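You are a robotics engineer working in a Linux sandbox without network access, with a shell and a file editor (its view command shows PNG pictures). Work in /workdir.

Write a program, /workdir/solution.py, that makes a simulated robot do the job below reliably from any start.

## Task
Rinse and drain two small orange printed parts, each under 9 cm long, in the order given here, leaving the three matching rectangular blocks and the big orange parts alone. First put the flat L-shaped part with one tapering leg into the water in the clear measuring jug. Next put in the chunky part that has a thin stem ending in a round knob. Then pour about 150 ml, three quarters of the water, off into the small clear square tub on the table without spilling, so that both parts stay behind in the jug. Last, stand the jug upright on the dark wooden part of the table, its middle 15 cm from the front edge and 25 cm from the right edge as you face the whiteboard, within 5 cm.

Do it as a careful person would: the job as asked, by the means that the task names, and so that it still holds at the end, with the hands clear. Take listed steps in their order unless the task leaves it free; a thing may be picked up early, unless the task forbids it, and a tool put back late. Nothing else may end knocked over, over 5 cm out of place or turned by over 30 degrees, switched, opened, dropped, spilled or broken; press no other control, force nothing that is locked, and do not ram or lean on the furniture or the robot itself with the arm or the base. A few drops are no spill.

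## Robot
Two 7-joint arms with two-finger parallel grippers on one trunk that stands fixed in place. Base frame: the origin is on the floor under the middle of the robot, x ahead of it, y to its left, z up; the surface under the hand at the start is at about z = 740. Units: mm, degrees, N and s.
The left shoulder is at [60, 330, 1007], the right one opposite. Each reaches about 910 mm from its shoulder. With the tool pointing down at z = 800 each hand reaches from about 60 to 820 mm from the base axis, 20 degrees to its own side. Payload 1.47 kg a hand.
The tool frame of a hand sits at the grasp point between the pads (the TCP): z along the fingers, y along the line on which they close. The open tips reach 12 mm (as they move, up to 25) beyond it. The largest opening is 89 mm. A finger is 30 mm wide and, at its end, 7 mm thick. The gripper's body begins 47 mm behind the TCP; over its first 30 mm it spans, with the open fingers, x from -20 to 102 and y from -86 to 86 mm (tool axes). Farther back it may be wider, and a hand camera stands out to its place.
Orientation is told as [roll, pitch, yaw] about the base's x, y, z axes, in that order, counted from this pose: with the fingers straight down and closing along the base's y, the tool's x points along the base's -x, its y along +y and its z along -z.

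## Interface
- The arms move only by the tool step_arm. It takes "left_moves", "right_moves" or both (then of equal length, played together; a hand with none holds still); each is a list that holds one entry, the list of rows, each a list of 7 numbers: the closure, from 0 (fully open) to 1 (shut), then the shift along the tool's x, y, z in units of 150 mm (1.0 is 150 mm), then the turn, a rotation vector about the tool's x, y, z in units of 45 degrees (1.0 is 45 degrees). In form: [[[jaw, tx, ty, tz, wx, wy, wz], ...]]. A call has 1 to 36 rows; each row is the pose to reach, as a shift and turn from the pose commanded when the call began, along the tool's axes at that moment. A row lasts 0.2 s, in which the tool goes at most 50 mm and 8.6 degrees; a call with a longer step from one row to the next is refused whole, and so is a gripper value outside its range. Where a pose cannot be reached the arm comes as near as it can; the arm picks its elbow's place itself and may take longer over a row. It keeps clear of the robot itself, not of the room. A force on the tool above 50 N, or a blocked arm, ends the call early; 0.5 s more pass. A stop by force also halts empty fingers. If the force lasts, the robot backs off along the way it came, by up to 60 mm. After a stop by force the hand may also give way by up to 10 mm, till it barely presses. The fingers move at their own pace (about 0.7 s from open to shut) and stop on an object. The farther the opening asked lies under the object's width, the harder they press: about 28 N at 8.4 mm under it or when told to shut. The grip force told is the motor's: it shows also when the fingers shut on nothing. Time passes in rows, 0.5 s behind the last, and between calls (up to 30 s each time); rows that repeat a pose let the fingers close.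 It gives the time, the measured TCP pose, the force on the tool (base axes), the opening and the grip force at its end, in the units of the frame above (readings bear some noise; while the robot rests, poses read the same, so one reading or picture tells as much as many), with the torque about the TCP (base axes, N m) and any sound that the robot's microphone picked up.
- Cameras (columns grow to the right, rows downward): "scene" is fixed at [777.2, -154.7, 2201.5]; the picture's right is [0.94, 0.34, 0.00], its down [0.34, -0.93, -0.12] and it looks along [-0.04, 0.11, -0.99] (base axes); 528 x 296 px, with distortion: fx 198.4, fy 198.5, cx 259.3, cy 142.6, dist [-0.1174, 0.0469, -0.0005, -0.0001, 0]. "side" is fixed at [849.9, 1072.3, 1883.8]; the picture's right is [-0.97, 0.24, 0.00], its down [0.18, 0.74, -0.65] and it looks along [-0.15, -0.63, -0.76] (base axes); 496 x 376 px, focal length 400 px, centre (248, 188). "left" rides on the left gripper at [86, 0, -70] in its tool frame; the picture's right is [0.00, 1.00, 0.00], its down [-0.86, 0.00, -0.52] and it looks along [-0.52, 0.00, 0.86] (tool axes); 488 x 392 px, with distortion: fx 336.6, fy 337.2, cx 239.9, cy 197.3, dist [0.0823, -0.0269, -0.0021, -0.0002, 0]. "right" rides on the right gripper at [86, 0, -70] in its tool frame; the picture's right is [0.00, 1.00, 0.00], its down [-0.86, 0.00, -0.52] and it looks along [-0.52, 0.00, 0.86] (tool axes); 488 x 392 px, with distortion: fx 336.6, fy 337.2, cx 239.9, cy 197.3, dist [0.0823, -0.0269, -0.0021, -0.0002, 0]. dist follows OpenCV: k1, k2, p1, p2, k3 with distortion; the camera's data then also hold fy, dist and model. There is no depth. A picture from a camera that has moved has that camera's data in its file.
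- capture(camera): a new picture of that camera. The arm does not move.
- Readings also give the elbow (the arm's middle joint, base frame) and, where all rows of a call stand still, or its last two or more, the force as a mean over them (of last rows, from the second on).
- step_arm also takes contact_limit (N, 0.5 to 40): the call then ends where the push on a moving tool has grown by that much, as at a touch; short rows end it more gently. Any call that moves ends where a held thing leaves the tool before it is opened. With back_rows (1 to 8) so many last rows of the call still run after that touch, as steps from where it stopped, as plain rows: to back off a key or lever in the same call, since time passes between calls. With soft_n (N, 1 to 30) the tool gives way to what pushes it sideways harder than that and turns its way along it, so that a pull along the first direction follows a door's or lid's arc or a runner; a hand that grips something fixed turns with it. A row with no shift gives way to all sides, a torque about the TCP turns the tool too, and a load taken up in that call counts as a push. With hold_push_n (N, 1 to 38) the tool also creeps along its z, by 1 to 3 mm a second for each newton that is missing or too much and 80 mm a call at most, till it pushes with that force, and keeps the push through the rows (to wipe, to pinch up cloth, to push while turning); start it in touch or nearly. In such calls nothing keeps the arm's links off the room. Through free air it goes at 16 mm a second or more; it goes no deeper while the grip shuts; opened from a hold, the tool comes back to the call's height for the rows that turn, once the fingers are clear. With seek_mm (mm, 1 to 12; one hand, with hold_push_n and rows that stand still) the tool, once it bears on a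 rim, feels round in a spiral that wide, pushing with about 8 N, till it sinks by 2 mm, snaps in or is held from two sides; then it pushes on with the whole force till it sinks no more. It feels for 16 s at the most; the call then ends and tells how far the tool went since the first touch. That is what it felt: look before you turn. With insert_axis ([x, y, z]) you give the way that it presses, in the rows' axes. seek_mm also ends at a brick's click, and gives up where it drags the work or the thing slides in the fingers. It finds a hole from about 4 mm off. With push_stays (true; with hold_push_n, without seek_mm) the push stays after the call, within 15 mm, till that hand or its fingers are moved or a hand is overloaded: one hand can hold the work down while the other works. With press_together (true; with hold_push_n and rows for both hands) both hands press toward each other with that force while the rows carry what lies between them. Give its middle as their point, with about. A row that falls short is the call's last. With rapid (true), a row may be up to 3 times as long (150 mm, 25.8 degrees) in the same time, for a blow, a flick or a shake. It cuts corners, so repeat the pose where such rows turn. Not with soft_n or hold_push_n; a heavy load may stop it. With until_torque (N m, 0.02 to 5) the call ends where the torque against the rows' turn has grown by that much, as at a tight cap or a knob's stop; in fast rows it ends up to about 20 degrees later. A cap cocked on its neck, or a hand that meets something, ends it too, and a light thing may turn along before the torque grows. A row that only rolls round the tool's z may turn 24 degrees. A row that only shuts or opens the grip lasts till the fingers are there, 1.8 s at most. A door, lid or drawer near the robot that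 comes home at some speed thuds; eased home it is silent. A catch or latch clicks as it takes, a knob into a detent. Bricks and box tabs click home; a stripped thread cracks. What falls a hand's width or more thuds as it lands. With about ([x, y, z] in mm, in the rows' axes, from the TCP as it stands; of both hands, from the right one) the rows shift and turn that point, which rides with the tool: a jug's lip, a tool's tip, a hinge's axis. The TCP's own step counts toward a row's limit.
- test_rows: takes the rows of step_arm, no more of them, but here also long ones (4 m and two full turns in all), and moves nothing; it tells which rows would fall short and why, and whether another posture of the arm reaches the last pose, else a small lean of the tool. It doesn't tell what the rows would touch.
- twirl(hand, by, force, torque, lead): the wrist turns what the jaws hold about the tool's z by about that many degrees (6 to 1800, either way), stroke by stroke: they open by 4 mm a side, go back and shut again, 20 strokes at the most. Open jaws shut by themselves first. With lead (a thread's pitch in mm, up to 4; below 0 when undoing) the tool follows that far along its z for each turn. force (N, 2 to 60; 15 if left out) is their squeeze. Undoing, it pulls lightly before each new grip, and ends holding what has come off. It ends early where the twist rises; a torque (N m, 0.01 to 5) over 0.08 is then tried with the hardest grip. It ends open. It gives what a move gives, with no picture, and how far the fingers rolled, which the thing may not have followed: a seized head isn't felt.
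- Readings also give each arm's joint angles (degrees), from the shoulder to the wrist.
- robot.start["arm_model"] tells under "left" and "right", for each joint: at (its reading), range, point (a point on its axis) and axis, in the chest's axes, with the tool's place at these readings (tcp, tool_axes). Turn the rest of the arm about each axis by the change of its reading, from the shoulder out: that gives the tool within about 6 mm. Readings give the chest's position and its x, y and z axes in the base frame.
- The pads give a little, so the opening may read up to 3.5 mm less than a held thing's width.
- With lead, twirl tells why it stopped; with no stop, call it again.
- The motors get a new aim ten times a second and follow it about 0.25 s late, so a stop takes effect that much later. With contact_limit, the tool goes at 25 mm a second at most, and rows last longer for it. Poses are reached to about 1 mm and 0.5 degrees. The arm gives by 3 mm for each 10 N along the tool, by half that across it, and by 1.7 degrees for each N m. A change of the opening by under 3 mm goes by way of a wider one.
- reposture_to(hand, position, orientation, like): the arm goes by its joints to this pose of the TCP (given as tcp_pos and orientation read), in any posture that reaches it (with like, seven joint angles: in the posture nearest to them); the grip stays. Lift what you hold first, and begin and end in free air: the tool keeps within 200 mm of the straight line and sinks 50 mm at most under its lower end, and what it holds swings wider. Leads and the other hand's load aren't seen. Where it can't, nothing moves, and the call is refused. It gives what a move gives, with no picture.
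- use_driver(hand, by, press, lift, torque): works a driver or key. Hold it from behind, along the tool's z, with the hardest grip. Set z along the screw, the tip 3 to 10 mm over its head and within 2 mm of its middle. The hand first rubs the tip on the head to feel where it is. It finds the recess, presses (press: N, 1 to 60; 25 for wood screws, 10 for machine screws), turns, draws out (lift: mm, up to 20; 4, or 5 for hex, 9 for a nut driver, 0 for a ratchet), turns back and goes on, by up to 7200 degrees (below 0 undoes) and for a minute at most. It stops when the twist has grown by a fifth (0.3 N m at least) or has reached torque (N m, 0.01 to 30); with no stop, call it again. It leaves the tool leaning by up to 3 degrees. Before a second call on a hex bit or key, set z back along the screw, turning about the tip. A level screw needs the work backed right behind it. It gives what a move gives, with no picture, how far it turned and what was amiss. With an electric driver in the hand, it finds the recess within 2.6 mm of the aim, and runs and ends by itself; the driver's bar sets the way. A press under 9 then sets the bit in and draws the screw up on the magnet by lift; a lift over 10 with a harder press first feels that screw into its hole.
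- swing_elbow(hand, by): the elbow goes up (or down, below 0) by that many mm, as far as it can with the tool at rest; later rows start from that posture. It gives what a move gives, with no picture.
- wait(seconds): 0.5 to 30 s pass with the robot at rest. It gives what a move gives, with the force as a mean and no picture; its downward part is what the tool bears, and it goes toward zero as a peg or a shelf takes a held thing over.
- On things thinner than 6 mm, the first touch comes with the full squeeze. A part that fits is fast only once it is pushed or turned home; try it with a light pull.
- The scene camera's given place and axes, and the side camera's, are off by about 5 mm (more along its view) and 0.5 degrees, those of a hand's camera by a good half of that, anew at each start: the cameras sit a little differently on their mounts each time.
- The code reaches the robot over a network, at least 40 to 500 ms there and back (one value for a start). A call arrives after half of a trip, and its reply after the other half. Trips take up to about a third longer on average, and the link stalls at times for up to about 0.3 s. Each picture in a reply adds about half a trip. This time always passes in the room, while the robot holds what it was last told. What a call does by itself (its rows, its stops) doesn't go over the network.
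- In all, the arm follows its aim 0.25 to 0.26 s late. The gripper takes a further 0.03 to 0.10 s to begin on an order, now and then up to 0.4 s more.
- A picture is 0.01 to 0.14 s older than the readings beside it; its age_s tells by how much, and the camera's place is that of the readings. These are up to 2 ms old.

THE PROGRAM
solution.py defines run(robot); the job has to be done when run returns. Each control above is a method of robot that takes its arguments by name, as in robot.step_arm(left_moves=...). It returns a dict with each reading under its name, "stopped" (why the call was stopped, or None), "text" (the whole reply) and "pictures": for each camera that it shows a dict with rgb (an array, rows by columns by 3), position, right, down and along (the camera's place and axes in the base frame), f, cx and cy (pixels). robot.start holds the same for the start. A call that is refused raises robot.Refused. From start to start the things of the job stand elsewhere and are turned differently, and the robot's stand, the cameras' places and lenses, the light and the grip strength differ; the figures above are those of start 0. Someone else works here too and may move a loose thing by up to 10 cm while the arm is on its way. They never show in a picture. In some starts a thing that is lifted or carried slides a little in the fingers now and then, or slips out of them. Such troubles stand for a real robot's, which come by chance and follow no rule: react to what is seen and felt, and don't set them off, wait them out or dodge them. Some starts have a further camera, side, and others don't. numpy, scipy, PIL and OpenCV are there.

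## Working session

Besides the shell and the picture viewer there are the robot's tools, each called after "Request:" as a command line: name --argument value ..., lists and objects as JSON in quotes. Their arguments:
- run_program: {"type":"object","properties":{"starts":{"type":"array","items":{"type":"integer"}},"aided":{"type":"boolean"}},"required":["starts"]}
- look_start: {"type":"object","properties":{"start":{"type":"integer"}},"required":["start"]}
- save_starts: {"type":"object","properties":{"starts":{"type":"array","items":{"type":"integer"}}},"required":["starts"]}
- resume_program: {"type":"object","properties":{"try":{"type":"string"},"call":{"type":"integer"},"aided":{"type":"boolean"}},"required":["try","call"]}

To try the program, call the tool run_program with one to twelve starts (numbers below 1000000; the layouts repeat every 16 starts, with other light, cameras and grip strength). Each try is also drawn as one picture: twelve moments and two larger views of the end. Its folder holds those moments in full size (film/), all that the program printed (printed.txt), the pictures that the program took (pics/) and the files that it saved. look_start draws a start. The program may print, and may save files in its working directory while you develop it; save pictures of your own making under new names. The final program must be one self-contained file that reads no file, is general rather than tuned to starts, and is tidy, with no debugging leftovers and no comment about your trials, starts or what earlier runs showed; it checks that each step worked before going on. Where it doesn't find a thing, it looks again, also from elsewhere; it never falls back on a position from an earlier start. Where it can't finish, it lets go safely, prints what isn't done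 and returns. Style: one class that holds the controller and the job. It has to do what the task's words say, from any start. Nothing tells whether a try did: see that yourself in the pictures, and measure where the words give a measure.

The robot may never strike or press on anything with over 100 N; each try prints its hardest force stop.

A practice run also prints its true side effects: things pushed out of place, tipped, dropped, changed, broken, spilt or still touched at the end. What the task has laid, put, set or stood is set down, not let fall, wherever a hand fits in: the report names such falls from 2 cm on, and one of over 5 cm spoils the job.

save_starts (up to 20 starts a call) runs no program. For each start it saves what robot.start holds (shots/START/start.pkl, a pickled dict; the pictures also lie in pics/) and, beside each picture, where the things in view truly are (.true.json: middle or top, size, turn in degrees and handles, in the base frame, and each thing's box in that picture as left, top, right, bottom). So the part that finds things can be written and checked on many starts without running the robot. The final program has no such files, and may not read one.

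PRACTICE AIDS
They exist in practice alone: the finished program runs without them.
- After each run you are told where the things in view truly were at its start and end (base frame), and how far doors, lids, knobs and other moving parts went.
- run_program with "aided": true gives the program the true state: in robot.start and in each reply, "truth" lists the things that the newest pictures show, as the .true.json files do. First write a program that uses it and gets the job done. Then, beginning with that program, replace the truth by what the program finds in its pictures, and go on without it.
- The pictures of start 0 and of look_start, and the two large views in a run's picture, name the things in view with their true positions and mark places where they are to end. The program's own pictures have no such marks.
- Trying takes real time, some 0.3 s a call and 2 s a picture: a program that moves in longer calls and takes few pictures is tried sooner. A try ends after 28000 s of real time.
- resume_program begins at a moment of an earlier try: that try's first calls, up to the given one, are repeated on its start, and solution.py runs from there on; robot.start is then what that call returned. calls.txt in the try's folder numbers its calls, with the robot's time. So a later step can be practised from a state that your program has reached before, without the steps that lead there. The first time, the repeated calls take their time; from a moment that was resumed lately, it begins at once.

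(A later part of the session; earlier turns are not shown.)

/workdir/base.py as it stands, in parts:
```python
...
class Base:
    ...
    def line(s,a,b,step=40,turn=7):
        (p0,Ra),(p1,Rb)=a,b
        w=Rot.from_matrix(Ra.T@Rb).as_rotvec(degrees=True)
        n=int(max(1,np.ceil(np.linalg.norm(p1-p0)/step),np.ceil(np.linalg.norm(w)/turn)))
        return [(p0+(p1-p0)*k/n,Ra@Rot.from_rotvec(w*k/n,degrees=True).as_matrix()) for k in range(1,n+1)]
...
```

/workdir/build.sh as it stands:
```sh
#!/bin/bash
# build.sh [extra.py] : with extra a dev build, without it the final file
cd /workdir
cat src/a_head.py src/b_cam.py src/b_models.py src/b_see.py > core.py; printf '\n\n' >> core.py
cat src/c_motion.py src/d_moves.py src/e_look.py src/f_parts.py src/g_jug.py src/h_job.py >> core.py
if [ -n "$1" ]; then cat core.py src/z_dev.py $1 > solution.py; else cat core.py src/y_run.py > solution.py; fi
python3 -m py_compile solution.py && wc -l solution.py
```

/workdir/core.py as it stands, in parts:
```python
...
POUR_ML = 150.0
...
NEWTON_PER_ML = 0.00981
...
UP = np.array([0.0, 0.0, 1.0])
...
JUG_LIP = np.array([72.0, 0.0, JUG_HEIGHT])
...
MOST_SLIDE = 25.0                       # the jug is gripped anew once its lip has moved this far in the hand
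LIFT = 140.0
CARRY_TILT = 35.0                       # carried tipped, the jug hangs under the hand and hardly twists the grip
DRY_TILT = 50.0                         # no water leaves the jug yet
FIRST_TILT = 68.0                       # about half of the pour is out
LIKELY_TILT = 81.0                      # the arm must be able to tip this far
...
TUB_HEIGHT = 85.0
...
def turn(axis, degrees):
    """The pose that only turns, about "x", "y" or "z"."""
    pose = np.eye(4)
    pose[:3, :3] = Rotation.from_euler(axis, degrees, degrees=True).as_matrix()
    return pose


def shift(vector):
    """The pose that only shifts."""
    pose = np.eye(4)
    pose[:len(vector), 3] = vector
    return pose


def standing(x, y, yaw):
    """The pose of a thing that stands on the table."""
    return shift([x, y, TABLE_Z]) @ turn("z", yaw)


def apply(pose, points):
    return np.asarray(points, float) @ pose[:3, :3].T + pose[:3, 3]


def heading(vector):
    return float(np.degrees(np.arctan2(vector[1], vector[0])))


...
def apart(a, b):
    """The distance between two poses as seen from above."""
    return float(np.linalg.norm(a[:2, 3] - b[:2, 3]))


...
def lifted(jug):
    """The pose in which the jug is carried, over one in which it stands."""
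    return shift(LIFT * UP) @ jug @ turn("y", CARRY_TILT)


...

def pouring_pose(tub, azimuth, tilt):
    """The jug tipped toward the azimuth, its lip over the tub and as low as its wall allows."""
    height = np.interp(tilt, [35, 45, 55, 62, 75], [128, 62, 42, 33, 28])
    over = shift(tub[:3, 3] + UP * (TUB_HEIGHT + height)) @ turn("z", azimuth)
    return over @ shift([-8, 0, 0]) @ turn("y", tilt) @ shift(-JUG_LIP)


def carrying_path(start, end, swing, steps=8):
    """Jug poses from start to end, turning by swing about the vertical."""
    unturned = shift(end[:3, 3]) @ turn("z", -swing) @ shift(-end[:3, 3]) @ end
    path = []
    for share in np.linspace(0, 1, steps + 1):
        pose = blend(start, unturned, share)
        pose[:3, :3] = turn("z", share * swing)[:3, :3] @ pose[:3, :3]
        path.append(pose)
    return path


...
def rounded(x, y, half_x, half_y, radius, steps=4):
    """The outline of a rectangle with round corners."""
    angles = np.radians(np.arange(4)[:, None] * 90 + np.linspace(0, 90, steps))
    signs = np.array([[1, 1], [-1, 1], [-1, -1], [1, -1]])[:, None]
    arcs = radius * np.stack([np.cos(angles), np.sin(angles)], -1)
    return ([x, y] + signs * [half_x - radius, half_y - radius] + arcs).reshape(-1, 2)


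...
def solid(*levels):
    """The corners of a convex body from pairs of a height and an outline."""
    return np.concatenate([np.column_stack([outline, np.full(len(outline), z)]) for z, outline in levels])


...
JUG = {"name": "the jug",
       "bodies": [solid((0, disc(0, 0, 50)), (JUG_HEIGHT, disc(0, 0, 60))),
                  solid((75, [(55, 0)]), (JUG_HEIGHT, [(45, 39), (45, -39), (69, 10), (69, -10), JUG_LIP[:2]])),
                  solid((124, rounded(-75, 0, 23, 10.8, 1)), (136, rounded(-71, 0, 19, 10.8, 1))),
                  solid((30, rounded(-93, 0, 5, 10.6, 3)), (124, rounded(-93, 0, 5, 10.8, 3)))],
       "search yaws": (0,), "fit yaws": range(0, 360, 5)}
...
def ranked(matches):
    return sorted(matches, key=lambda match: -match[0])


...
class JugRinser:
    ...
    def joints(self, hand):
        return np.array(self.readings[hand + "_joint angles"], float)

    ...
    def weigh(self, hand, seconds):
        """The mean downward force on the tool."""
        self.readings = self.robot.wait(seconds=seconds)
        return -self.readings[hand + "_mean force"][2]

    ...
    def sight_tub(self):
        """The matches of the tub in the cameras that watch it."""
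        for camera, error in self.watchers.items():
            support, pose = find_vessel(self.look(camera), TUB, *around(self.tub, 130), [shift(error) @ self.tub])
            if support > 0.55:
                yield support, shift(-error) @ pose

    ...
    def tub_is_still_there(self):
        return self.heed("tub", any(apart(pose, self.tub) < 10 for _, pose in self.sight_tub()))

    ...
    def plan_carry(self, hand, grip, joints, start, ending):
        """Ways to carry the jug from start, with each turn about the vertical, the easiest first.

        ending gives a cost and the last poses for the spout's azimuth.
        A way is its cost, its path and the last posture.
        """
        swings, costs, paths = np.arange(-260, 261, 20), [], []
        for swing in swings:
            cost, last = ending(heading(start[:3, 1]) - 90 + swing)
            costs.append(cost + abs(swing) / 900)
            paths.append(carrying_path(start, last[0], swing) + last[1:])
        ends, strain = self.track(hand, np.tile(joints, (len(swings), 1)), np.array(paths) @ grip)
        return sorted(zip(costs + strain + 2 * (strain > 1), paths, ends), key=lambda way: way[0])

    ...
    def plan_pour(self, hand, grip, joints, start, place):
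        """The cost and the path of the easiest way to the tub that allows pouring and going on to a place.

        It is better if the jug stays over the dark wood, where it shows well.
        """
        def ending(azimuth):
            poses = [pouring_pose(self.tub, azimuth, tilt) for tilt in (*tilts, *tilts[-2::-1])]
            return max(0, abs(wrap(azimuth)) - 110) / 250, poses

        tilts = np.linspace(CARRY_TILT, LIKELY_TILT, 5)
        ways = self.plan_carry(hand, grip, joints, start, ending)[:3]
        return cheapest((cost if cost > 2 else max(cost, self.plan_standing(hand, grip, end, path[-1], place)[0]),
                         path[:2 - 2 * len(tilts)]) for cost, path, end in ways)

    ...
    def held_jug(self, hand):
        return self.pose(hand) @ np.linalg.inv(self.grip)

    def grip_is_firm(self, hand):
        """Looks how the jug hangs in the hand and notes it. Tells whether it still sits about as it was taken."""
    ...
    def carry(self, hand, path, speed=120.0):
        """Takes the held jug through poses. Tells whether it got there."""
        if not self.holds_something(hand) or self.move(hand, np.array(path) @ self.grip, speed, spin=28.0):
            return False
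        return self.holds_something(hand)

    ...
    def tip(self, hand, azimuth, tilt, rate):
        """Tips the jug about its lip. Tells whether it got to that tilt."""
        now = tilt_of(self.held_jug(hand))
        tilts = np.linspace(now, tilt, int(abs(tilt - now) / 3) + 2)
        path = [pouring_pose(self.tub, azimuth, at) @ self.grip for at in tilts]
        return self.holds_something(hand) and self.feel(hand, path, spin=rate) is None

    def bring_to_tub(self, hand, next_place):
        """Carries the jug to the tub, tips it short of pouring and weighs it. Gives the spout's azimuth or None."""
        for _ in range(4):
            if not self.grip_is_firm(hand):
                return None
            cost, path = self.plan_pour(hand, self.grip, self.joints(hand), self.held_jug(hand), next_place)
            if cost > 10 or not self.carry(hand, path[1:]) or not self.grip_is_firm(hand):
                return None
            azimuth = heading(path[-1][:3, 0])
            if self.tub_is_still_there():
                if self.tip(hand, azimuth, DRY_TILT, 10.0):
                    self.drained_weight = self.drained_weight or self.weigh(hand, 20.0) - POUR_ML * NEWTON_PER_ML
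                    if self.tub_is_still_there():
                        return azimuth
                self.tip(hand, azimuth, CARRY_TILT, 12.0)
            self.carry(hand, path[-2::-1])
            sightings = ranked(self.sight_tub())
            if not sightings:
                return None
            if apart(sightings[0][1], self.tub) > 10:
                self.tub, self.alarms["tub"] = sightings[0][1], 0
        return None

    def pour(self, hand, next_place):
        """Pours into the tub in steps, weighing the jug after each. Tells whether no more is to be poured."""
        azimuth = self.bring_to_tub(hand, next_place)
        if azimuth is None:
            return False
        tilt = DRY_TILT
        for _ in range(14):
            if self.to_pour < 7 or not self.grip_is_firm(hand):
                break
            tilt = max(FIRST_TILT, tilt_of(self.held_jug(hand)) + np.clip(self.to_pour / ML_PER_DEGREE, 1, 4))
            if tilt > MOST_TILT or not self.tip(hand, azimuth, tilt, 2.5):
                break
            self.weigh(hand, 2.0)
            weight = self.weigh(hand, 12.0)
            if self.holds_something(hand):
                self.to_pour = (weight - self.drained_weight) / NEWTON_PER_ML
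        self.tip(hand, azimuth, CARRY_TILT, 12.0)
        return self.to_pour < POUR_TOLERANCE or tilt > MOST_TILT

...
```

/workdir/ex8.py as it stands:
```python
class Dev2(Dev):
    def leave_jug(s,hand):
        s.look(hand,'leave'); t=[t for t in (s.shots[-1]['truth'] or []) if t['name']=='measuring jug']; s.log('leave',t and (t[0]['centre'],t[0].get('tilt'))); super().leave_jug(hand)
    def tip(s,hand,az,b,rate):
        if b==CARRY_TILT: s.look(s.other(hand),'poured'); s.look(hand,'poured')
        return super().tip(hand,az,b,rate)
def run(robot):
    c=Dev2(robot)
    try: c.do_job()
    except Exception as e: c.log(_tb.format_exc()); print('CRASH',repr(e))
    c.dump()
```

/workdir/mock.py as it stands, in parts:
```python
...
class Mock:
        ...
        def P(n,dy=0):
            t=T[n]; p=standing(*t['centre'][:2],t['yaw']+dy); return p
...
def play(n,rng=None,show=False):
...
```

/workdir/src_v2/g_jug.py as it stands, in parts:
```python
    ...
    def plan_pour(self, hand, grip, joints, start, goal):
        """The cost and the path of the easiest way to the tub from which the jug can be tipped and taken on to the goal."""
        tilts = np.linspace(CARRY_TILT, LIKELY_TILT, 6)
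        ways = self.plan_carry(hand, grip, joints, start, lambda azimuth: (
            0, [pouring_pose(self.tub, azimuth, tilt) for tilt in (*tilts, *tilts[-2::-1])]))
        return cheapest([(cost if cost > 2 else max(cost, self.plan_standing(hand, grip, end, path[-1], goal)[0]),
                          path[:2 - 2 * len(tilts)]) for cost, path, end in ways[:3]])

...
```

View /workdir/v/s.png

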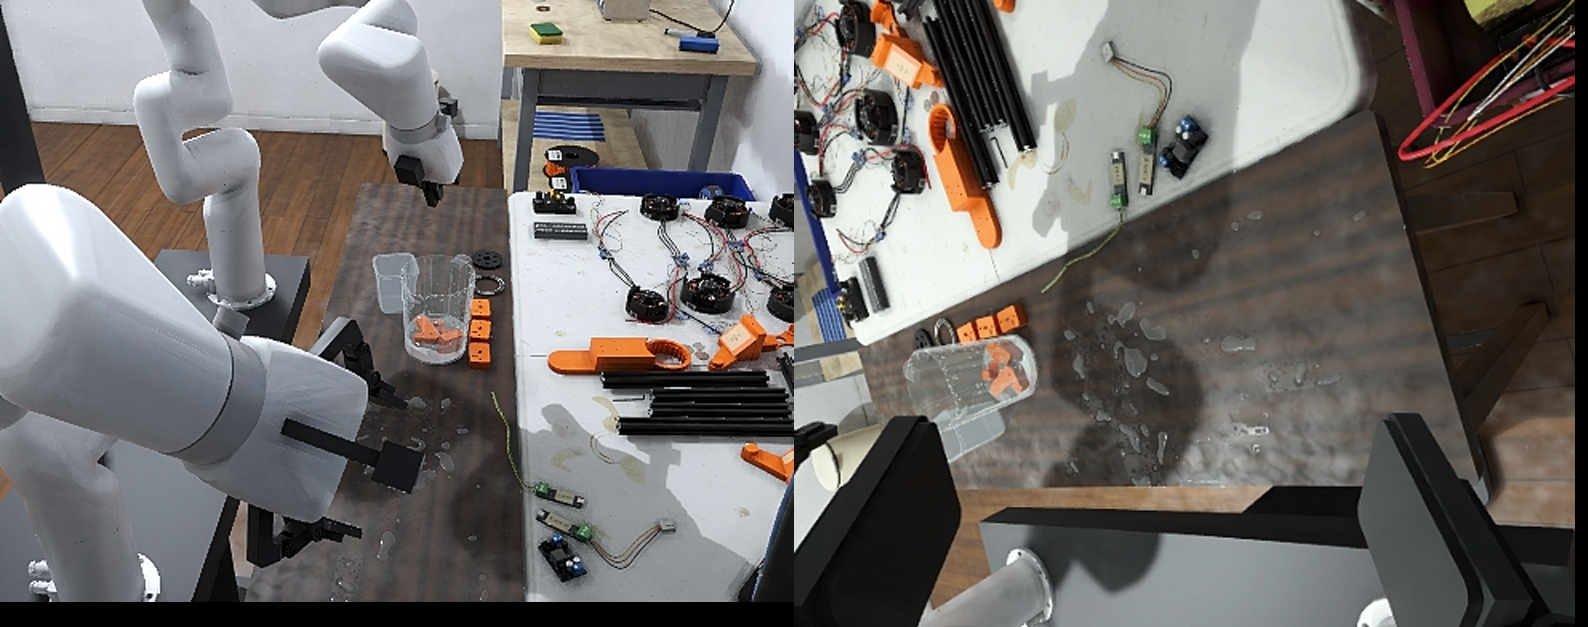

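```bash
cd /workdir && rm -rf src_v4 && cp -r src src_v4 && python3 - <<'EOF'
def rep(p,a,b):
    s=open(p).read(); assert s.count(a)==1,(p,a,s.count(a)); open(p,'w').write(s.replace(a,b))
def between(p,a,b,new):
    s=open(p).read(); i=s.index(a); j=s.index(b,i) if b else len(s); open(p,'w').write(s[:i]+new+s[j:])
a='src/a_head.py'
between(a,'LIFT = 140.0','DRY_TILT','''LIFT = 55.0                             # the jug is carried low, so that it would land on its foot
CARRY_TILT = 20.0                       # carried a little tipped, it twists the grip less
HOP = 80.0                              # it is raised by this much where it has to cross the tub
''')
between(a,'def pouring_pose','def carrying_path' ,'''def pouring_pose(tub, azimuth, tilt):
    """The jug tipped toward the azimuth, its lip over the tub and as low as its wall allows."""
    short = np.interp(tilt, [CARRY_TILT, 45], [42, 8])
    height = np.interp(tilt, [CARRY_TILT, 45, 55, 62, 75], [82, 62, 42, 33, 28])
    over = shift(tub[:3, 3] + UP * (TUB_HEIGHT + height)) @ turn("z", azimuth)
    return over @ shift([-short, 0, 0]) @ turn("y", tilt) @ shift(-JUG_LIP)


''')
g='src/g_jug.py'
rep(g,'''            costs.append(cost + abs(swing) / 900)
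            paths.append(carrying_path(start, last[0], swing) + last[1:])
''','''            line = carrying_path(start, last[0], swing)
            crosses = min(apart(pose, self.tub) for pose in line[1:-1]) < 142
            costs.append(cost + abs(swing) / 900 + 0.6 * crosses)
            paths.append([start, *(shift(crosses * HOP * UP) @ line), *last])
''')
between(g,'        for _ in range(4):\n            if not self.grip_is_firm(hand):','    def pour(','''        for attempt in range(4):
            sightings = ranked(self.sight_tub())
            if sightings and all(apart(pose, self.tub) > 10 for _, pose in sightings):
                self.tub, self.alarms["tub"] = sightings[0][1], 0
            if (attempt and not sightings) or not self.grip_is_firm(hand):
                return None
            cost, path = self.plan_pour(hand, self.grip, self.joints(hand), self.held_jug(hand), next_place)
            if cost > 10 or not self.carry(hand, path[1:]) or not self.grip_is_firm(hand):
                return None
            azimuth = heading(path[-1][:3, 0])
            if self.tub_is_still_there():
                if self.tip(hand, azimuth, DRY_TILT, 10.0):
                    self.drained_weight = self.drained_weight or self.weigh(hand, 20.0) - POUR_ML * NEWTON_PER_ML
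                    if self.tub_is_still_there():
                        return azimuth
                self.tip(hand, azimuth, CARRY_TILT, 12.0)
            self.carry(hand, path[-2::-1])
        return None

''')
rep(g,'tilts = np.linspace(CARRY_TILT, LIKELY_TILT, 5)','tilts = np.linspace(CARRY_TILT, LIKELY_TILT, 6)')
EOF
./build.sh; python3 - <<'EOF'
import sys; sys.path.insert(0,'/workdir')
from core import *
# clearance between jug surface and the tub's rim (worst yaw), lowest point
from scipy.spatial import ConvexHull
def dist(P,body):
    eq=ConvexHull(body).equations; return (P@eq[:,:3].T+eq[:,3]).max(1).min()
tub=standing(0,0,0)
for t in (20,25,30,35,40,45,50,55,62,68,75,81):
    d=[]
    for az in (0,15,30,45):
        j=pouring_pose(tub,az,t); rim=apply(np.linalg.inv(j)@tub,solid((85,np.concatenate([np.linspace(a,b,6) for a,b in zip(rounded(0,0,38,38,15),np.roll(rounded(0,0,38,38,15),1,0))]))))
        d.append(min(dist(rim,b) for b in JUG['bodies'][:2]))
    print(t,'clear %.0f lowest %.0f foot r %.0f'%(min(d),apply(j,JUG['bodies'][0])[:,2].min()-740,apart(j,tub)))
for r in (142,):
  for az in range(0,181,30):
    j=lifted(standing(-r,0,az)); ang=np.linspace(0,6.28,60); rim=apply(np.linalg.inv(j)@tub,np.c_[48*np.cos(ang),48*np.sin(ang),85+0*ang])
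    print('r',r,'az',az,'clear %.0f'%min(dist(rim,b) for b in JUG['bodies']))
EOF
export OMP_NUM_THREADS=1; (timeout 500 python3 -c "
exec(open('mock.py').read().split('if __name__')[0])
for n in range(0,8): play(n)" > m_a.txt 2>&1) & timeout 500 python3 -c "
exec(open('mock.py').read().split('if __name__')[0])
for n in range(8,16): play(n)" > m_b.txt 2>&1; wait; cat m_a.txt m_b.txt | grep -v "poured\|job is done" | sed 's/array//g; s/  */ /g; s/True.*//; s/(\[-[0-9]*\., 0\..*//' | tr -d '\n' | sed 's/==/\n==/g' | cut -c1-210
```

```text
1263 solution.py
20 clear 40 lowest 38 foot r 159
25 clear 38 lowest 41 foot r 162
30 clear 36 lowest 44 foot r 163
35 clear 35 lowest 49 foot r 164
40 clear 33 lowest 54 foot r 163
45 clear 32 lowest 60 foot r 161
50 clear 28 lowest 61 foot r 165
55 clear 24 lowest 62 foot r 168
62 clear 22 lowest 69 foot r 170
68 clear 24 lowest 82 foot r 169
75 clear 26 lowest 97 foot r 167
81 clear 30 lowest 112 foot r 162
r 142 az 0 clear 24
r 142 az 30 clear 27
r 142 az 60 clear 35
r 142 az 90 clear 42
r 142 az 120 clear 47
r 142 az 150 clear 31
r 142 az 180 clear 34

== 0 (482 -10 90) (457 135 -2) (684 448 -92) (679 2 -21) 130 hold (([ 420., -170.]), 'left',  161 tip az 90 -> 50.0  end 271 s, cpu 41, worst 0.35 [ 0. -0.]
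== 1 (432 -10 90) (383 285 -147) (669 512 -177) (762 -38 78) 130 hold (([ 370., -170.]), 'left',  162 tip az 70 -> 50.0  end 275 s, cpu 27, worst 0.44 [ 0. -0.]
== 2 (482 -110 90) (423 162 -146) (672 304 -131) (770 -200 -118) 133 hold (([ 420., -270.]), 'right',  162 tip az 150 -> 50.0  end 277 s, cpu 19, worst 0.32 [-0. 0.]
== 3 (532 -110 90) (487 163 -13) (761 242 118) (745 -25 -159) 146 hold (([ 470., -270.]), 'right',  175 tip az 150 -> 50.0  end 288 s, cpu 25, worst 0.56 [-0. 0.]
== 4 (473 -132 -45) (415 41 -6) (666 213 -8) (694 -127 -103) 127 hold (([ 420., -270.]), 'right',  162 tip az 115 -> 50.0  end 273 s, cpu 30, worst 0.36 [-0. 0.]
== 5 (482 -110 90) (467 218 82) (699 187 -64) (762 -188 162) 130 hold (([430., 0., 180.]), 'left',  163 tip az 90 -> 50.0  268 hold (([ 420., -270.]), 'right',  end 321 s, cpu 41, worst 0.29 [-0. 0.]
== 6 (432 -210 90) (393 84 -141) (674 323 -8) (832 -274 11) 134 hold (([ 369., -370.]), 'right',  165 tip az 110 -> 50.0  end 278 s, cpu 30, worst 0.59 [-0. 0.]
== 7 (483 -10 90) (453 117 -75) (744 389 132) (695 46 -23) 133 hold (([ 419., -170.]), 'left',  168 tip az 30 -> 50.0  end 280 s, cpu 33, worst 0.33 [0. 0.]
== 8 (429 -131 -52) (396 66 -51) (608 322 4) (849 -128 -90) 135 hold (([ 370., -270.]), 'right',  170 tip az 108 -> 50.0  end 285 s, cpu 38, worst 0.40 [-0. -0.]
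== 9 (482 -60 90) (448 229 -80) (715 346 -152) (690 -33 -141) 132 hold (([ 420., -220.]), 'left',  164 tip az 70 -> 50.0  end 277 s, cpu 30, worst 0.34 [ 0. -0.]
== 10 (482 -110 90) (421 183 -121) (754 336 -80) (786 -158 -105) 128 hold (([ 420., -270.]), 'right',  158 tip az 150 -> 50.0  end 273 s, cpu 22, worst 0.33 [-0. 0.]
== 11 (483 -10 90) (444 191 -16) (626 292 179) (813 -64 -29) 133 hold (([ 419., -170.]), 'left',  165 tip az 70 -> 50.0  end 278 s, cpu 29, worst 0.34 [ 0. -0.]
== 12 (432 -60 90) (404 84 169) (647 353 132) (789 -96 154) 135 hold (([ 370., -220.]), 'left',  166 tip az 70 -> 50.0  end 277 s, cpu 35, worst 0.36 [ 0. -0.]
== 13 (412 -11 -113) (370 160 179) (629 372 6) (658 18 23) 133 hold (([ 370., -170.]), 'left',  172 tip az 67 -> 50.0  end 284 s, cpu 36, worst 0.43 [ 0. -0.]
== 14 (418 -133 -118) (398 228 -49) (663 214 150) (632 -116 12) 131 hold (([ 370., -270.]), 'left',  167 tip az -118 -> 50.0  end 289 s, cpu 34, worst 1.48 [ 0. -0.]
== 15 (533 -60 90) (464 86 137) (747 271 29) (826 -111 98) 136 hold (([ 469., -220.]), 'right',  165 tip az 130 -> 50.0  end 276 s, cpu 31, worst 0.37 [ 0. -0.]
```

```bash
cd /workdir && ./build.sh ex8.py
```

```text
1343 solution.py
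```

Request:
run_program --starts '[33,50,61,62,38,24,60,55]' --aided true

```text
start 33: the program ran to its end; ended at 568 s after 173 calls; force stops 0; side effects: none; picture: runs/028_start33/film.png
truly, at the start (base frame, mm): printed gripper finger middle [669.0, 512.0, 747.0], turned -177.0 degrees; measuring jug middle [432.0, -25.0, 812.0], turned -90.0 degrees; printed pivot arm middle [762.0, -38.0, 753.0], turned 78.0 degrees; empty parts tub middle [383.0, 285.0, 782.0], turned -147.0 degrees; work table top [713.0, 190.0, 740.0], turned -90.0 degrees; signal wire middle [544.0, -16.0, 741.0]; signal wire middle [546.0, -14.0, 741.0]; bus adapter board middle [611.0, -120.0, 746.0], turned 164.0 degrees; bus adapter board middle [612.0, -170.0, 746.0], turned -29.0 degrees
truly, at the end (base frame, mm): printed gripper finger middle [401.0, -124.0, 786.0], turned 158.0 degrees; measuring jug middle [380.0, -173.0, 812.0], turned -110.0 degrees; printed pivot arm middle [380.0, -138.0, 776.0], turned -22.0 degrees; empty parts tub middle [383.0, 285.0, 782.0], turned -147.0 degrees; work table top [713.0, 190.0, 740.0], turned -90.0 degrees; harness wire middle [532.0, -571.0, 772.0]; cycloid disc middle [512.0, 480.0, 744.0], turned -90.0 degrees; heat shrink pack middle [667.0, -640.0, 872.0], turned -90.0 degrees; harness wire middle [543.0, -595.0, 772.0]; harness wire middle [518.0, -576.0, 756.0]; harness wire middle [540.0, -607.0, 767.0]; harness wire middle [542.0, -559.0, 755.0]; new ring bearing middle [512.0, 390.0, 743.0], turned -90.0 degrees; harness wire middle [531.0, -649.0, 773.0]
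truly, parts that move: block three brass insert slides from 0 (shut) to 4 (open) mm: 0 at the start, 0 to 0 on the way, 0 at the end; block two brass insert slides from 0 (shut) to 4 (open) mm: 0 at the start, 0 to 0 on the way, 0 at the end; block one brass insert slides from 0 (shut) to 4 (open) mm: 0 at the start, 0 to 0 on the way, 0 at the end; trip button slides from 0 (shut) to 3 (open) mm: -0 at the start, -0 to -0 on the way, -0 at the end; motor six rotor turns from 0 (shut) to 360 (open) degrees: 0 at the start, 0 to 0 on the way, 0 at the end; iron heat key slides from 0 (shut) to 2 (open) mm: -0 at the start, -0 to -0 on the way, -0 at the end; press carriage slides from 0 (shut) to 32 (open) mm: -0 at the start, -0 to -0 on the way, -0 at the end
60/69 release [ 532.  214. 1011.] 0.0 [-1.1, -1.0, 0.4]
71/98 find the flat L-shaped part (586 397 -167) z 748 like 0.88
183/251 release [769. -38. 830.] 0.0 [0.5, 0.4, -0.7]
198/292 find the chunky part with the knob (777 -33 75) z 750 like 0.94
234/333 release [768. -37. 828.] 0.0 [-1.7, -0.1, 0.1]
250/359 find the chunky part with the knob (779 -39 73) z 750 like 0.95
525/1600 poured True 161 ml
The job is done. By weight, 161 ml were poured off.

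start 50: the program ran to its end; ended at 419 s after 130 calls; force stops 0; side effects: none; picture: runs/028_start50/film.png
truly, at the start (base frame, mm): printed gripper finger middle [672.0, 304.0, 747.0], turned -131.0 degrees; measuring jug middle [482.0, -125.0, 812.0], turned -90.0 degrees; printed pivot arm middle [770.0, -200.0, 753.0], turned -118.0 degrees; empty parts tub middle [423.0, 162.0, 782.0], turned -146.0 degrees; work table top [763.0, 90.0, 740.0], turned -90.0 degrees; block three brass insert middle [550.0, 70.0, 757.0], slid to 0.0 (shut 0.0, open 4.0); printed mount block middle [550.0, 70.0, 748.0], turned -87.0 degrees; printed mount block middle [550.0, 135.0, 748.0], turned -95.0 degrees; printed mount block middle [550.0, 200.0, 748.0], turned -86.0 degrees
truly, at the end (base frame, mm): printed gripper finger middle [422.0, -238.0, 761.0], turned 39.0 degrees; measuring jug middle [427.0, -273.0, 812.0], turned -70.0 degrees; printed pivot arm middle [408.0, -251.0, 772.0], turned -134.0 degrees; empty parts tub middle [423.0, 162.0, 782.0], turned -146.0 degrees; work table top [763.0, 90.0, 740.0], turned -90.0 degrees
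truly, parts that move: block three brass insert slides from 0 (shut) to 4 (open) mm: 0 at the start, 0 to 0 on the way, 0 at the end; block two brass insert slides from 0 (shut) to 4 (open) mm: 0 at the start, 0 to 0 on the way, 0 at the end; block one brass insert slides from 0 (shut) to 4 (open) mm: 0 at the start, 0 to 0 on the way, 0 at the end; motor six rotor turns from 0 (shut) to 360 (open) degrees: 0 at the start, 0 to 0 on the way, 0 at the end
131/203 release [ 713. -204.  978.] 0.1 [0.1, 0.0, 2.5]
144/229 find the chunky part with the knob (754 -205 -122) z 750 like 0.94
376/1361 poured True 152 ml
The job is done. By weight, 152 ml were poured off.

start 61: the program ran to its end; ended at 522 s after 166 calls; force stops 0; side effects: none; picture: runs/028_start61/film.png
truly, at the start (base frame, mm): printed gripper finger middle [629.0, 372.0, 747.0], turned 6.0 degrees; measuring jug middle [418.0, 3.0, 812.0], turned 67.0 degrees; printed pivot arm middle [658.0, 18.0, 753.0], turned 23.0 degrees; empty parts tub middle [370.0, 160.0, 782.0], turned 179.0 degrees; work table top [713.0, 190.0, 740.0], turned -90.0 degrees; signal wire middle [544.0, -16.0, 741.0]; signal wire middle [546.0, -14.0, 741.0]
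truly, at the end (base frame, mm): printed gripper finger middle [400.0, -144.0, 763.0], turned 98.0 degrees; measuring jug middle [374.0, -164.0, 812.0], turned -112.0 degrees; printed pivot arm middle [377.0, -148.0, 757.0], turned -149.0 degrees; empty parts tub middle [370.0, 160.0, 782.0], turned 179.0 degrees; work table top [713.0, 190.0, 740.0], turned -90.0 degrees; harness wire middle [532.0, -571.0, 772.0]; cycloid disc middle [512.0, 480.0, 744.0], turned -90.0 degrees; heat shrink pack middle [667.0, -640.0, 872.0], turned -90.0 degrees; harness wire middle [543.0, -595.0, 772.0]; harness wire middle [518.0, -576.0, 756.0]; harness wire middle [540.0, -607.0, 767.0]; harness wire middle [542.0, -559.0, 755.0]; new ring bearing middle [512.0, 390.0, 743.0], turned -90.0 degrees; harness wire middle [531.0, -649.0, 773.0]
truly, parts that move: block three brass insert slides from 0 (shut) to 4 (open) mm: 0 at the start, 0 to 0 on the way, 0 at the end; block two brass insert slides from 0 (shut) to 4 (open) mm: 0 at the start, 0 to 0 on the way, 0 at the end; block one brass insert slides from 0 (shut) to 4 (open) mm: 0 at the start, 0 to 0 on the way, 0 at the end; motor six rotor turns from 0 (shut) to 360 (open) degrees: 0 at the start, 0 to 0 on the way, 0 at the end; iron heat key slides from 0 (shut) to 2 (open) mm: -0 at the start, -0 to -0 on the way, -0 at the end
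240/519 grip False (-75 132 25) slide 33 support 0.83 tilt 29.8 true 31
240/519 poured False 0 ml
244/558 grip False (-74 131 25) slide 31 support 0.70 tilt 19.9 true 21
251/605 grip False (-75 133 25) slide 33 support 0.68 tilt 0.4 true 2
254/622 grip False (-75 133 25) slide 33 support 0.69 tilt 0.2 true 1
488/1773 poured True 160 ml
The job is done. By weight, 160 ml were poured off.

start 62: the program ran to its end; ended at 690 s after 228 calls; force stops 0; side effects: spilled 7 ml or g; something was spilt; picture: runs/028_start62/film.png
truly, at the start (base frame, mm): printed gripper finger middle [663.0, 214.0, 747.0], turned 150.0 degrees; measuring jug middle [425.0, -120.0, 812.0], turned 62.0 degrees; printed pivot arm middle [632.0, -116.0, 753.0], turned 12.0 degrees; empty parts tub middle [398.0, 228.0, 782.0], turned -49.0 degrees; work table top [713.0, 90.0, 740.0], turned -90.0 degrees; block two brass insert middle [500.0, 135.0, 757.0], slid to 0.0 (shut 0.0, open 4.0); block one brass insert middle [500.0, 200.0, 757.0], slid to 0.0 (shut 0.0, open 4.0); block three brass insert middle [500.0, 70.0, 757.0], slid to 0.0 (shut 0.0, open 4.0); printed mount block middle [500.0, 135.0, 748.0], turned -95.0 degrees; signal wire middle [544.0, -116.0, 741.0]; signal wire middle [546.0, -114.0, 741.0]; printed mount block middle [500.0, 200.0, 748.0], turned -86.0 degrees; printed mount block middle [500.0, 70.0, 748.0], turned -87.0 degrees; bus adapter board middle [611.0, -220.0, 746.0], turned 164.0 degrees; new ring bearing middle [512.0, 290.0, 743.0], turned -90.0 degrees
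truly, at the end (base frame, mm): printed gripper finger middle [367.0, -249.0, 763.0], turned -167.0 degrees; measuring jug middle [377.0, -272.0, 812.0], turned -74.0 degrees; printed pivot arm middle [362.0, -241.0, 786.0], turned 130.0 degrees; empty parts tub middle [398.0, 228.0, 782.0], turned -49.0 degrees; work table top [713.0, 90.0, 740.0], turned -90.0 degrees; cycloid disc middle [512.0, 380.0, 744.0], turned -90.0 degrees; harness wire middle [532.0, -671.0, 772.0]
truly, parts that move: block two brass insert slides from 0 (shut) to 4 (open) mm: 0 at the start, 0 to 0 on the way, 0 at the end; block one brass insert slides from 0 (shut) to 4 (open) mm: 0 at the start, 0 to 0 on the way, 0 at the end; block three brass insert slides from 0 (shut) to 4 (open) mm: 0 at the start, 0 to 0 on the way, 0 at the end; motor six rotor turns from 0 (shut) to 360 (open) degrees: 0 at the start, 0 to 0 on the way, 0 at the end; iron heat key slides from 0 (shut) to 2 (open) mm: -0 at the start, -0 to -0 on the way, -0 at the end
274/649 grip False (-74 133 17) slide 33 support 0.79 tilt 55.5 true 55
283/721 poured False 0 ml
288/775 grip False (-74 134 18) slide 37 support 0.71 tilt 21.1 true 22
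295/843 grip False (-74 134 18) slide 37 support 0.78 tilt 0.4 true 0
299/860 grip False (-73 132 18) slide 35 support 0.79 tilt 0.2 true 1
357/1041 grip False (-67 149 5) slide 30 support 0.83 tilt 22.1 true 23
357/1041 poured False 0 ml
366/1067 grip: nothing held
366/1067 lowered False [ 426. -120.  796.]
434/1273 grip False (-46 177 -2) slide 38 support 0.41 tilt 10.3 true 54
434/1273 poured False 0 ml
441/1327 grip False (-53 161 1) slide 28 support 0.37 tilt 23.2 true 63
449/1392 grip False (-68 193 5) slide 62 support 0.33 tilt 6.7 true 40
455/1428 grip False (-52 187 2) slide 52 support 0.34 tilt 4.0 true 34
637/2107 grip False (-75 129 18) slide 12 support 0.30 tilt 77.4 true 77
648/2139 poured True 139 ml
The job is done. By weight, 139 ml were poured off.
The jug slipped out of the hand on the way and may have splashed.

start 38: the program ran to its end; ended at 400 s after 124 calls; force stops 0; side effects: none; picture: runs/028_start38/film.png
truly, at the start (base frame, mm): printed gripper finger middle [674.0, 323.0, 747.0], turned -8.0 degrees; measuring jug middle [432.0, -225.0, 812.0], turned -90.0 degrees; printed pivot arm middle [832.0, -274.0, 753.0], turned 11.0 degrees; empty parts tub middle [393.0, 84.0, 782.0], turned -141.0 degrees; work table top [712.0, -10.0, 740.0], turned -90.0 degrees; block one brass insert middle [500.0, 100.0, 757.0], slid to 0.0 (shut 0.0, open 4.0); block two brass insert middle [500.0, 35.0, 757.0], slid to 0.0 (shut 0.0, open 4.0); printed mount block middle [500.0, 100.0, 748.0], turned -86.0 degrees; printed mount block middle [500.0, 35.0, 748.0], turned -95.0 degrees; block three brass insert middle [500.0, -30.0, 757.0], slid to 0.0 (shut 0.0, open 4.0); printed mount block middle [500.0,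 -30.0, 748.0], turned -87.0 degrees; new ring bearing middle [512.0, 190.0, 743.0], turned -90.0 degrees; cycloid disc middle [512.0, 280.0, 744.0], turned -90.0 degrees; signal wire middle [544.0, -216.0, 741.0]
truly, at the end (base frame, mm): printed gripper finger middle [363.0, -340.0, 775.0], turned -27.0 degrees; measuring jug middle [389.0, -371.0, 812.0], turned -89.0 degrees; printed pivot arm middle [405.0, -370.0, 777.0], turned -39.0 degrees; empty parts tub middle [393.0, 84.0, 782.0], turned -141.0 degrees; work table top [712.0, -10.0, 740.0], turned -90.0 degrees; rubber stud cap middle [624.0, 526.0, 765.0], turned -176.0 degrees
truly, parts that move: block one brass insert slides from 0 (shut) to 4 (open) mm: 0 at the start, 0 to 0 on the way, 0 at the end; block two brass insert slides from 0 (shut) to 4 (open) mm: 0 at the start, 0 to 0 on the way, 0 at the end; block three brass insert slides from 0 (shut) to 4 (open) mm: 0 at the start, 0 to 0 on the way, 0 at the end; trip button slides from 0 (shut) to 3 (open) mm: -0 at the start, -0 to -0 on the way, -0 at the end; reset lever turns from 0 (shut) to 35 (open) degrees: 0.3 at the start, 0.3 to 0.3 on the way, 0.3 at the end; press carriage slides from 0 (shut) to 32 (open) mm: -0 at the start, -0 to -0 on the way, -0 at the end
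359/1288 poured True 144 ml
The job is done. By weight, 144 ml were poured off.

start 24: the program ran to its end; ended at 391 s after 122 calls; force stops 0; side effects: none; picture: runs/028_start24/film.png
truly, at the start (base frame, mm): printed gripper finger middle [608.0, 322.0, 747.0], turned 4.0 degrees; measuring jug middle [420.0, -119.0, 812.0], turned 128.0 degrees; printed pivot arm middle [849.0, -128.0, 753.0], turned -90.0 degrees; empty parts tub middle [396.0, 66.0, 782.0], turned -51.0 degrees; work table top [713.0, 90.0, 740.0], turned -90.0 degrees; block two brass insert middle [500.0, 135.0, 757.0], slid to 0.0 (shut 0.0, open 4.0); block three brass insert middle [500.0, 70.0, 757.0], slid to 0.0 (shut 0.0, open 4.0); block one brass insert middle [500.0, 200.0, 757.0], slid to 0.0 (shut 0.0, open 4.0); printed mount block middle [500.0, 135.0, 748.0], turned -95.0 degrees; printed mount block middle [500.0, 70.0, 748.0], turned -87.0 degrees; printed mount block middle [500.0, 200.0, 748.0], turned -86.0 degrees; signal wire middle [544.0, -116.0, 741.0]; signal wire middle [546.0, -114.0, 741.0]
truly, at the end (base frame, mm): printed gripper finger middle [375.0, -213.0, 792.0], turned -11.0 degrees; measuring jug middle [383.0, -264.0, 812.0], turned -71.0 degrees; printed pivot arm middle [373.0, -236.0, 767.0], turned -175.0 degrees; empty parts tub middle [396.0, 66.0, 782.0], turned -51.0 degrees; work table top [713.0, 90.0, 740.0], turned -90.0 degrees; cycloid disc middle [512.0, 380.0, 744.0], turned -90.0 degrees; harness wire middle [532.0, -671.0, 772.0]
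truly, parts that move: block two brass insert slides from 0 (shut) to 4 (open) mm: 0 at the start, 0 to 0 on the way, 0 at the end; block three brass insert slides from 0 (shut) to 4 (open) mm: 0 at the start, 0 to 0 on the way, 0 at the end; block one brass insert slides from 0 (shut) to 4 (open) mm: 0 at the start, 0 to 0 on the way, 0 at the end; motor six rotor turns from 0 (shut) to 360 (open) degrees: 0 at the start, 0 to 0 on the way, 0 at the end; iron heat key slides from 0 (shut) to 2 (open) mm: -0 at the start, -0 to -0 on the way, -0 at the end; press carriage slides from 0 (shut) to 32 (open) mm: -0 at the start, -0 to -0 on the way, -0 at the end
353/1396 poured True 155 ml
363/1448 grip False (-71 124 9) slide 4 support 0.25 tilt 0.2 true 1
The job is done. By weight, 155 ml were poured off.

start 60: the program ran to its end; ended at 441 s after 135 calls; force stops 0; side effects: none; picture: runs/028_start60/film.png
truly, at the start (base frame, mm): printed gripper finger middle [647.0, 353.0, 747.0], turned 132.0 degrees; measuring jug middle [432.0, -75.0, 812.0], turned -90.0 degrees; printed pivot arm middle [789.0, -96.0, 753.0], turned 154.0 degrees; empty parts tub middle [404.0, 84.0, 782.0], turned 169.0 degrees; work table top [713.0, 140.0, 740.0], turned -90.0 degrees; block two brass insert middle [500.0, 185.0, 757.0], slid to 0.0 (shut 0.0, open 4.0); block one brass insert middle [500.0, 250.0, 757.0], slid to 0.0 (shut 0.0, open 4.0); printed mount block middle [500.0, 185.0, 748.0], turned -95.0 degrees; block three brass insert middle [500.0, 120.0, 757.0], slid to 0.0 (shut 0.0, open 4.0); printed mount block middle [500.0, 250.0, 748.0], turned -86.0 degrees; printed mount block middle [500.0, 120.0, 748.0], turned -87.0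 degrees; new ring bearing middle [512.0, 340.0, 743.0], turned -90.0 degrees
truly, at the end (base frame, mm): printed gripper finger middle [400.0, -228.0, 759.0], turned -70.0 degrees; measuring jug middle [374.0, -229.0, 812.0], turned -150.0 degrees; printed pivot arm middle [385.0, -203.0, 782.0], turned 78.0 degrees; empty parts tub middle [404.0, 84.0, 782.0], turned 169.0 degrees; work table top [713.0, 140.0, 740.0], turned -90.0 degrees; cycloid disc middle [512.0, 430.0, 744.0], turned -90.0 degrees; harness wire middle [532.0, -621.0, 772.0]; harness wire middle [518.0, -626.0, 756.0]; harness wire middle [542.0, -609.0, 755.0]
truly, parts that move: block two brass insert slides from 0 (shut) to 4 (open) mm: 0 at the start, 0 to 0 on the way, 0 at the end; block one brass insert slides from 0 (shut) to 4 (open) mm: 0 at the start, 0 to 0 on the way, 0 at the end; block three brass insert slides from 0 (shut) to 4 (open) mm: 0 at the start, 0 to 0 on the way, 0 at the end; motor six rotor turns from 0 (shut) to 360 (open) degrees: 0 at the start, 0 to 0 on the way, 0 at the end; iron heat key slides from 0 (shut) to 2 (open) mm: -0 at the start, -0 to -0 on the way, -0 at the end; press carriage slides from 0 (shut) to 32 (open) mm: -0 at the start, -0 to -0 on the way, -0 at the end
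55/71 pinched False 88.9
60/85 find the flat L-shaped part (669 422 131) z 748 like 0.91
398/1248 poured True 145 ml
The job is done. By weight, 145 ml were poured off.

start 55: the program ran to its end; ended at 393 s after 123 calls; force stops 0; side effects: none; picture: runs/028_start55/film.png
truly, at the start (base frame, mm): printed gripper finger middle [744.0, 389.0, 747.0], turned 132.0 degrees; measuring jug middle [482.0, -25.0, 812.0], turned -90.0 degrees; printed pivot arm middle [695.0, 46.0, 753.0], turned -23.0 degrees; empty parts tub middle [453.0, 117.0, 782.0], turned -75.0 degrees; work table top [763.0, 190.0, 740.0], turned -90.0 degrees
truly, at the end (base frame, mm): printed gripper finger middle [444.0, -143.0, 759.0], turned -9.0 degrees; measuring jug middle [426.0, -173.0, 812.0], turned -130.0 degrees; printed pivot arm middle [456.0, -168.0, 777.0], turned -7.0 degrees; empty parts tub middle [453.0, 117.0, 782.0], turned -75.0 degrees; work table top [763.0, 190.0, 740.0], turned -90.0 degrees; harness wire middle [582.0, -571.0, 772.0]; cycloid disc middle [562.0, 480.0, 744.0], turned -90.0 degrees; harness wire middle [568.0, -576.0, 756.0]; harness wire middle [593.0, -595.0, 772.0]
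truly, parts that move: block three brass insert slides from 0 (shut) to 4 (open) mm: 0 at the start, 0 to 0 on the way, 0 at the end; block two brass insert slides from 0 (shut) to 4 (open) mm: 0 at the start, 0 to 0 on the way, 0 at the end; block one brass insert slides from 0 (shut) to 4 (open) mm: 0 at the start, 0 to 0 on the way, 0 at the end; motor six rotor turns from 0 (shut) to 360 (open) degrees: 0 at the start, 0 to 0 on the way, 0 at the end
354/1336 poured True 147 ml
The job is done. By weight, 147 ml were poured off.
```

```bash
cd /workdir && ls && cat lg.sh && ls runs | tail -12 && wc -l src/*.py
```

```text
__pycache__
base.py
base2.py
build.sh
cam.py
core.py
data.py
ex1.py
ex10.py
ex11.py
ex11a.py
ex11b.py
ex12.py
ex13.py
ex2.py
ex3.py
ex4.py
ex5.py
ex6.py
ex7.py
ex8.py
ex9.py
final_025.py
final_026.py
g1.py
h1.py
h2.py
h3.py
kin.py
lg.sh
lib.py
m_a.txt
m_all.txt
m_b.txt
m_rand.txt
mock.py
mont.py
old_pourplan.py
p1.py
p2.py
p3.py
p4.py
p5.py
p6.py
p7.py
p8.py
pics
q1.py
q2.py
r1.py
r2.py
r3.py
r4.py
r5.py
r6.py
r7.py
r8.py
r9.py
runs
s1.py
s2.py
s3.py
s4.py
shots
show.py
solution.py
src
src_v1
src_v2
src_v3
src_v4
start0
t1.py
t2.py
t3.py
t4.py
t5.py
t6.py
t7.py
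t8.py
t9.py
v
#!/bin/bash
# lg.sh run [pattern to drop]
grep -v "look \|reposture\|there True\|pinched True\|weigh 1.5\|weigh 2.0\|take True${2:+\|$2}" /workdir/runs/$1/log.txt | sed 's/array//g; s/  */ /g; s/printed //; s/; the commanded[^[]*//; s/the flat L-shaped part/L/; s/the chunky part with the knob/T/; s/stopped in row//' | cut -c1-150
026_start62
026_start63
026_start64
027_start61
028_start24
028_start33
028_start38
028_start50
028_start55
028_start60
028_start61
028_start62
  188 src/a_head.py
   22 src/b_cam.py
   99 src/b_models.py
  223 src/b_see.py
  149 src/c_motion.py
   92 src/d_moves.py
   85 src/e_look.py
  123 src/f_parts.py
  233 src/g_jug.py
   43 src/h_job.py
    4 src/y_run.py
   73 src/z_dev.py
 1334 total
```

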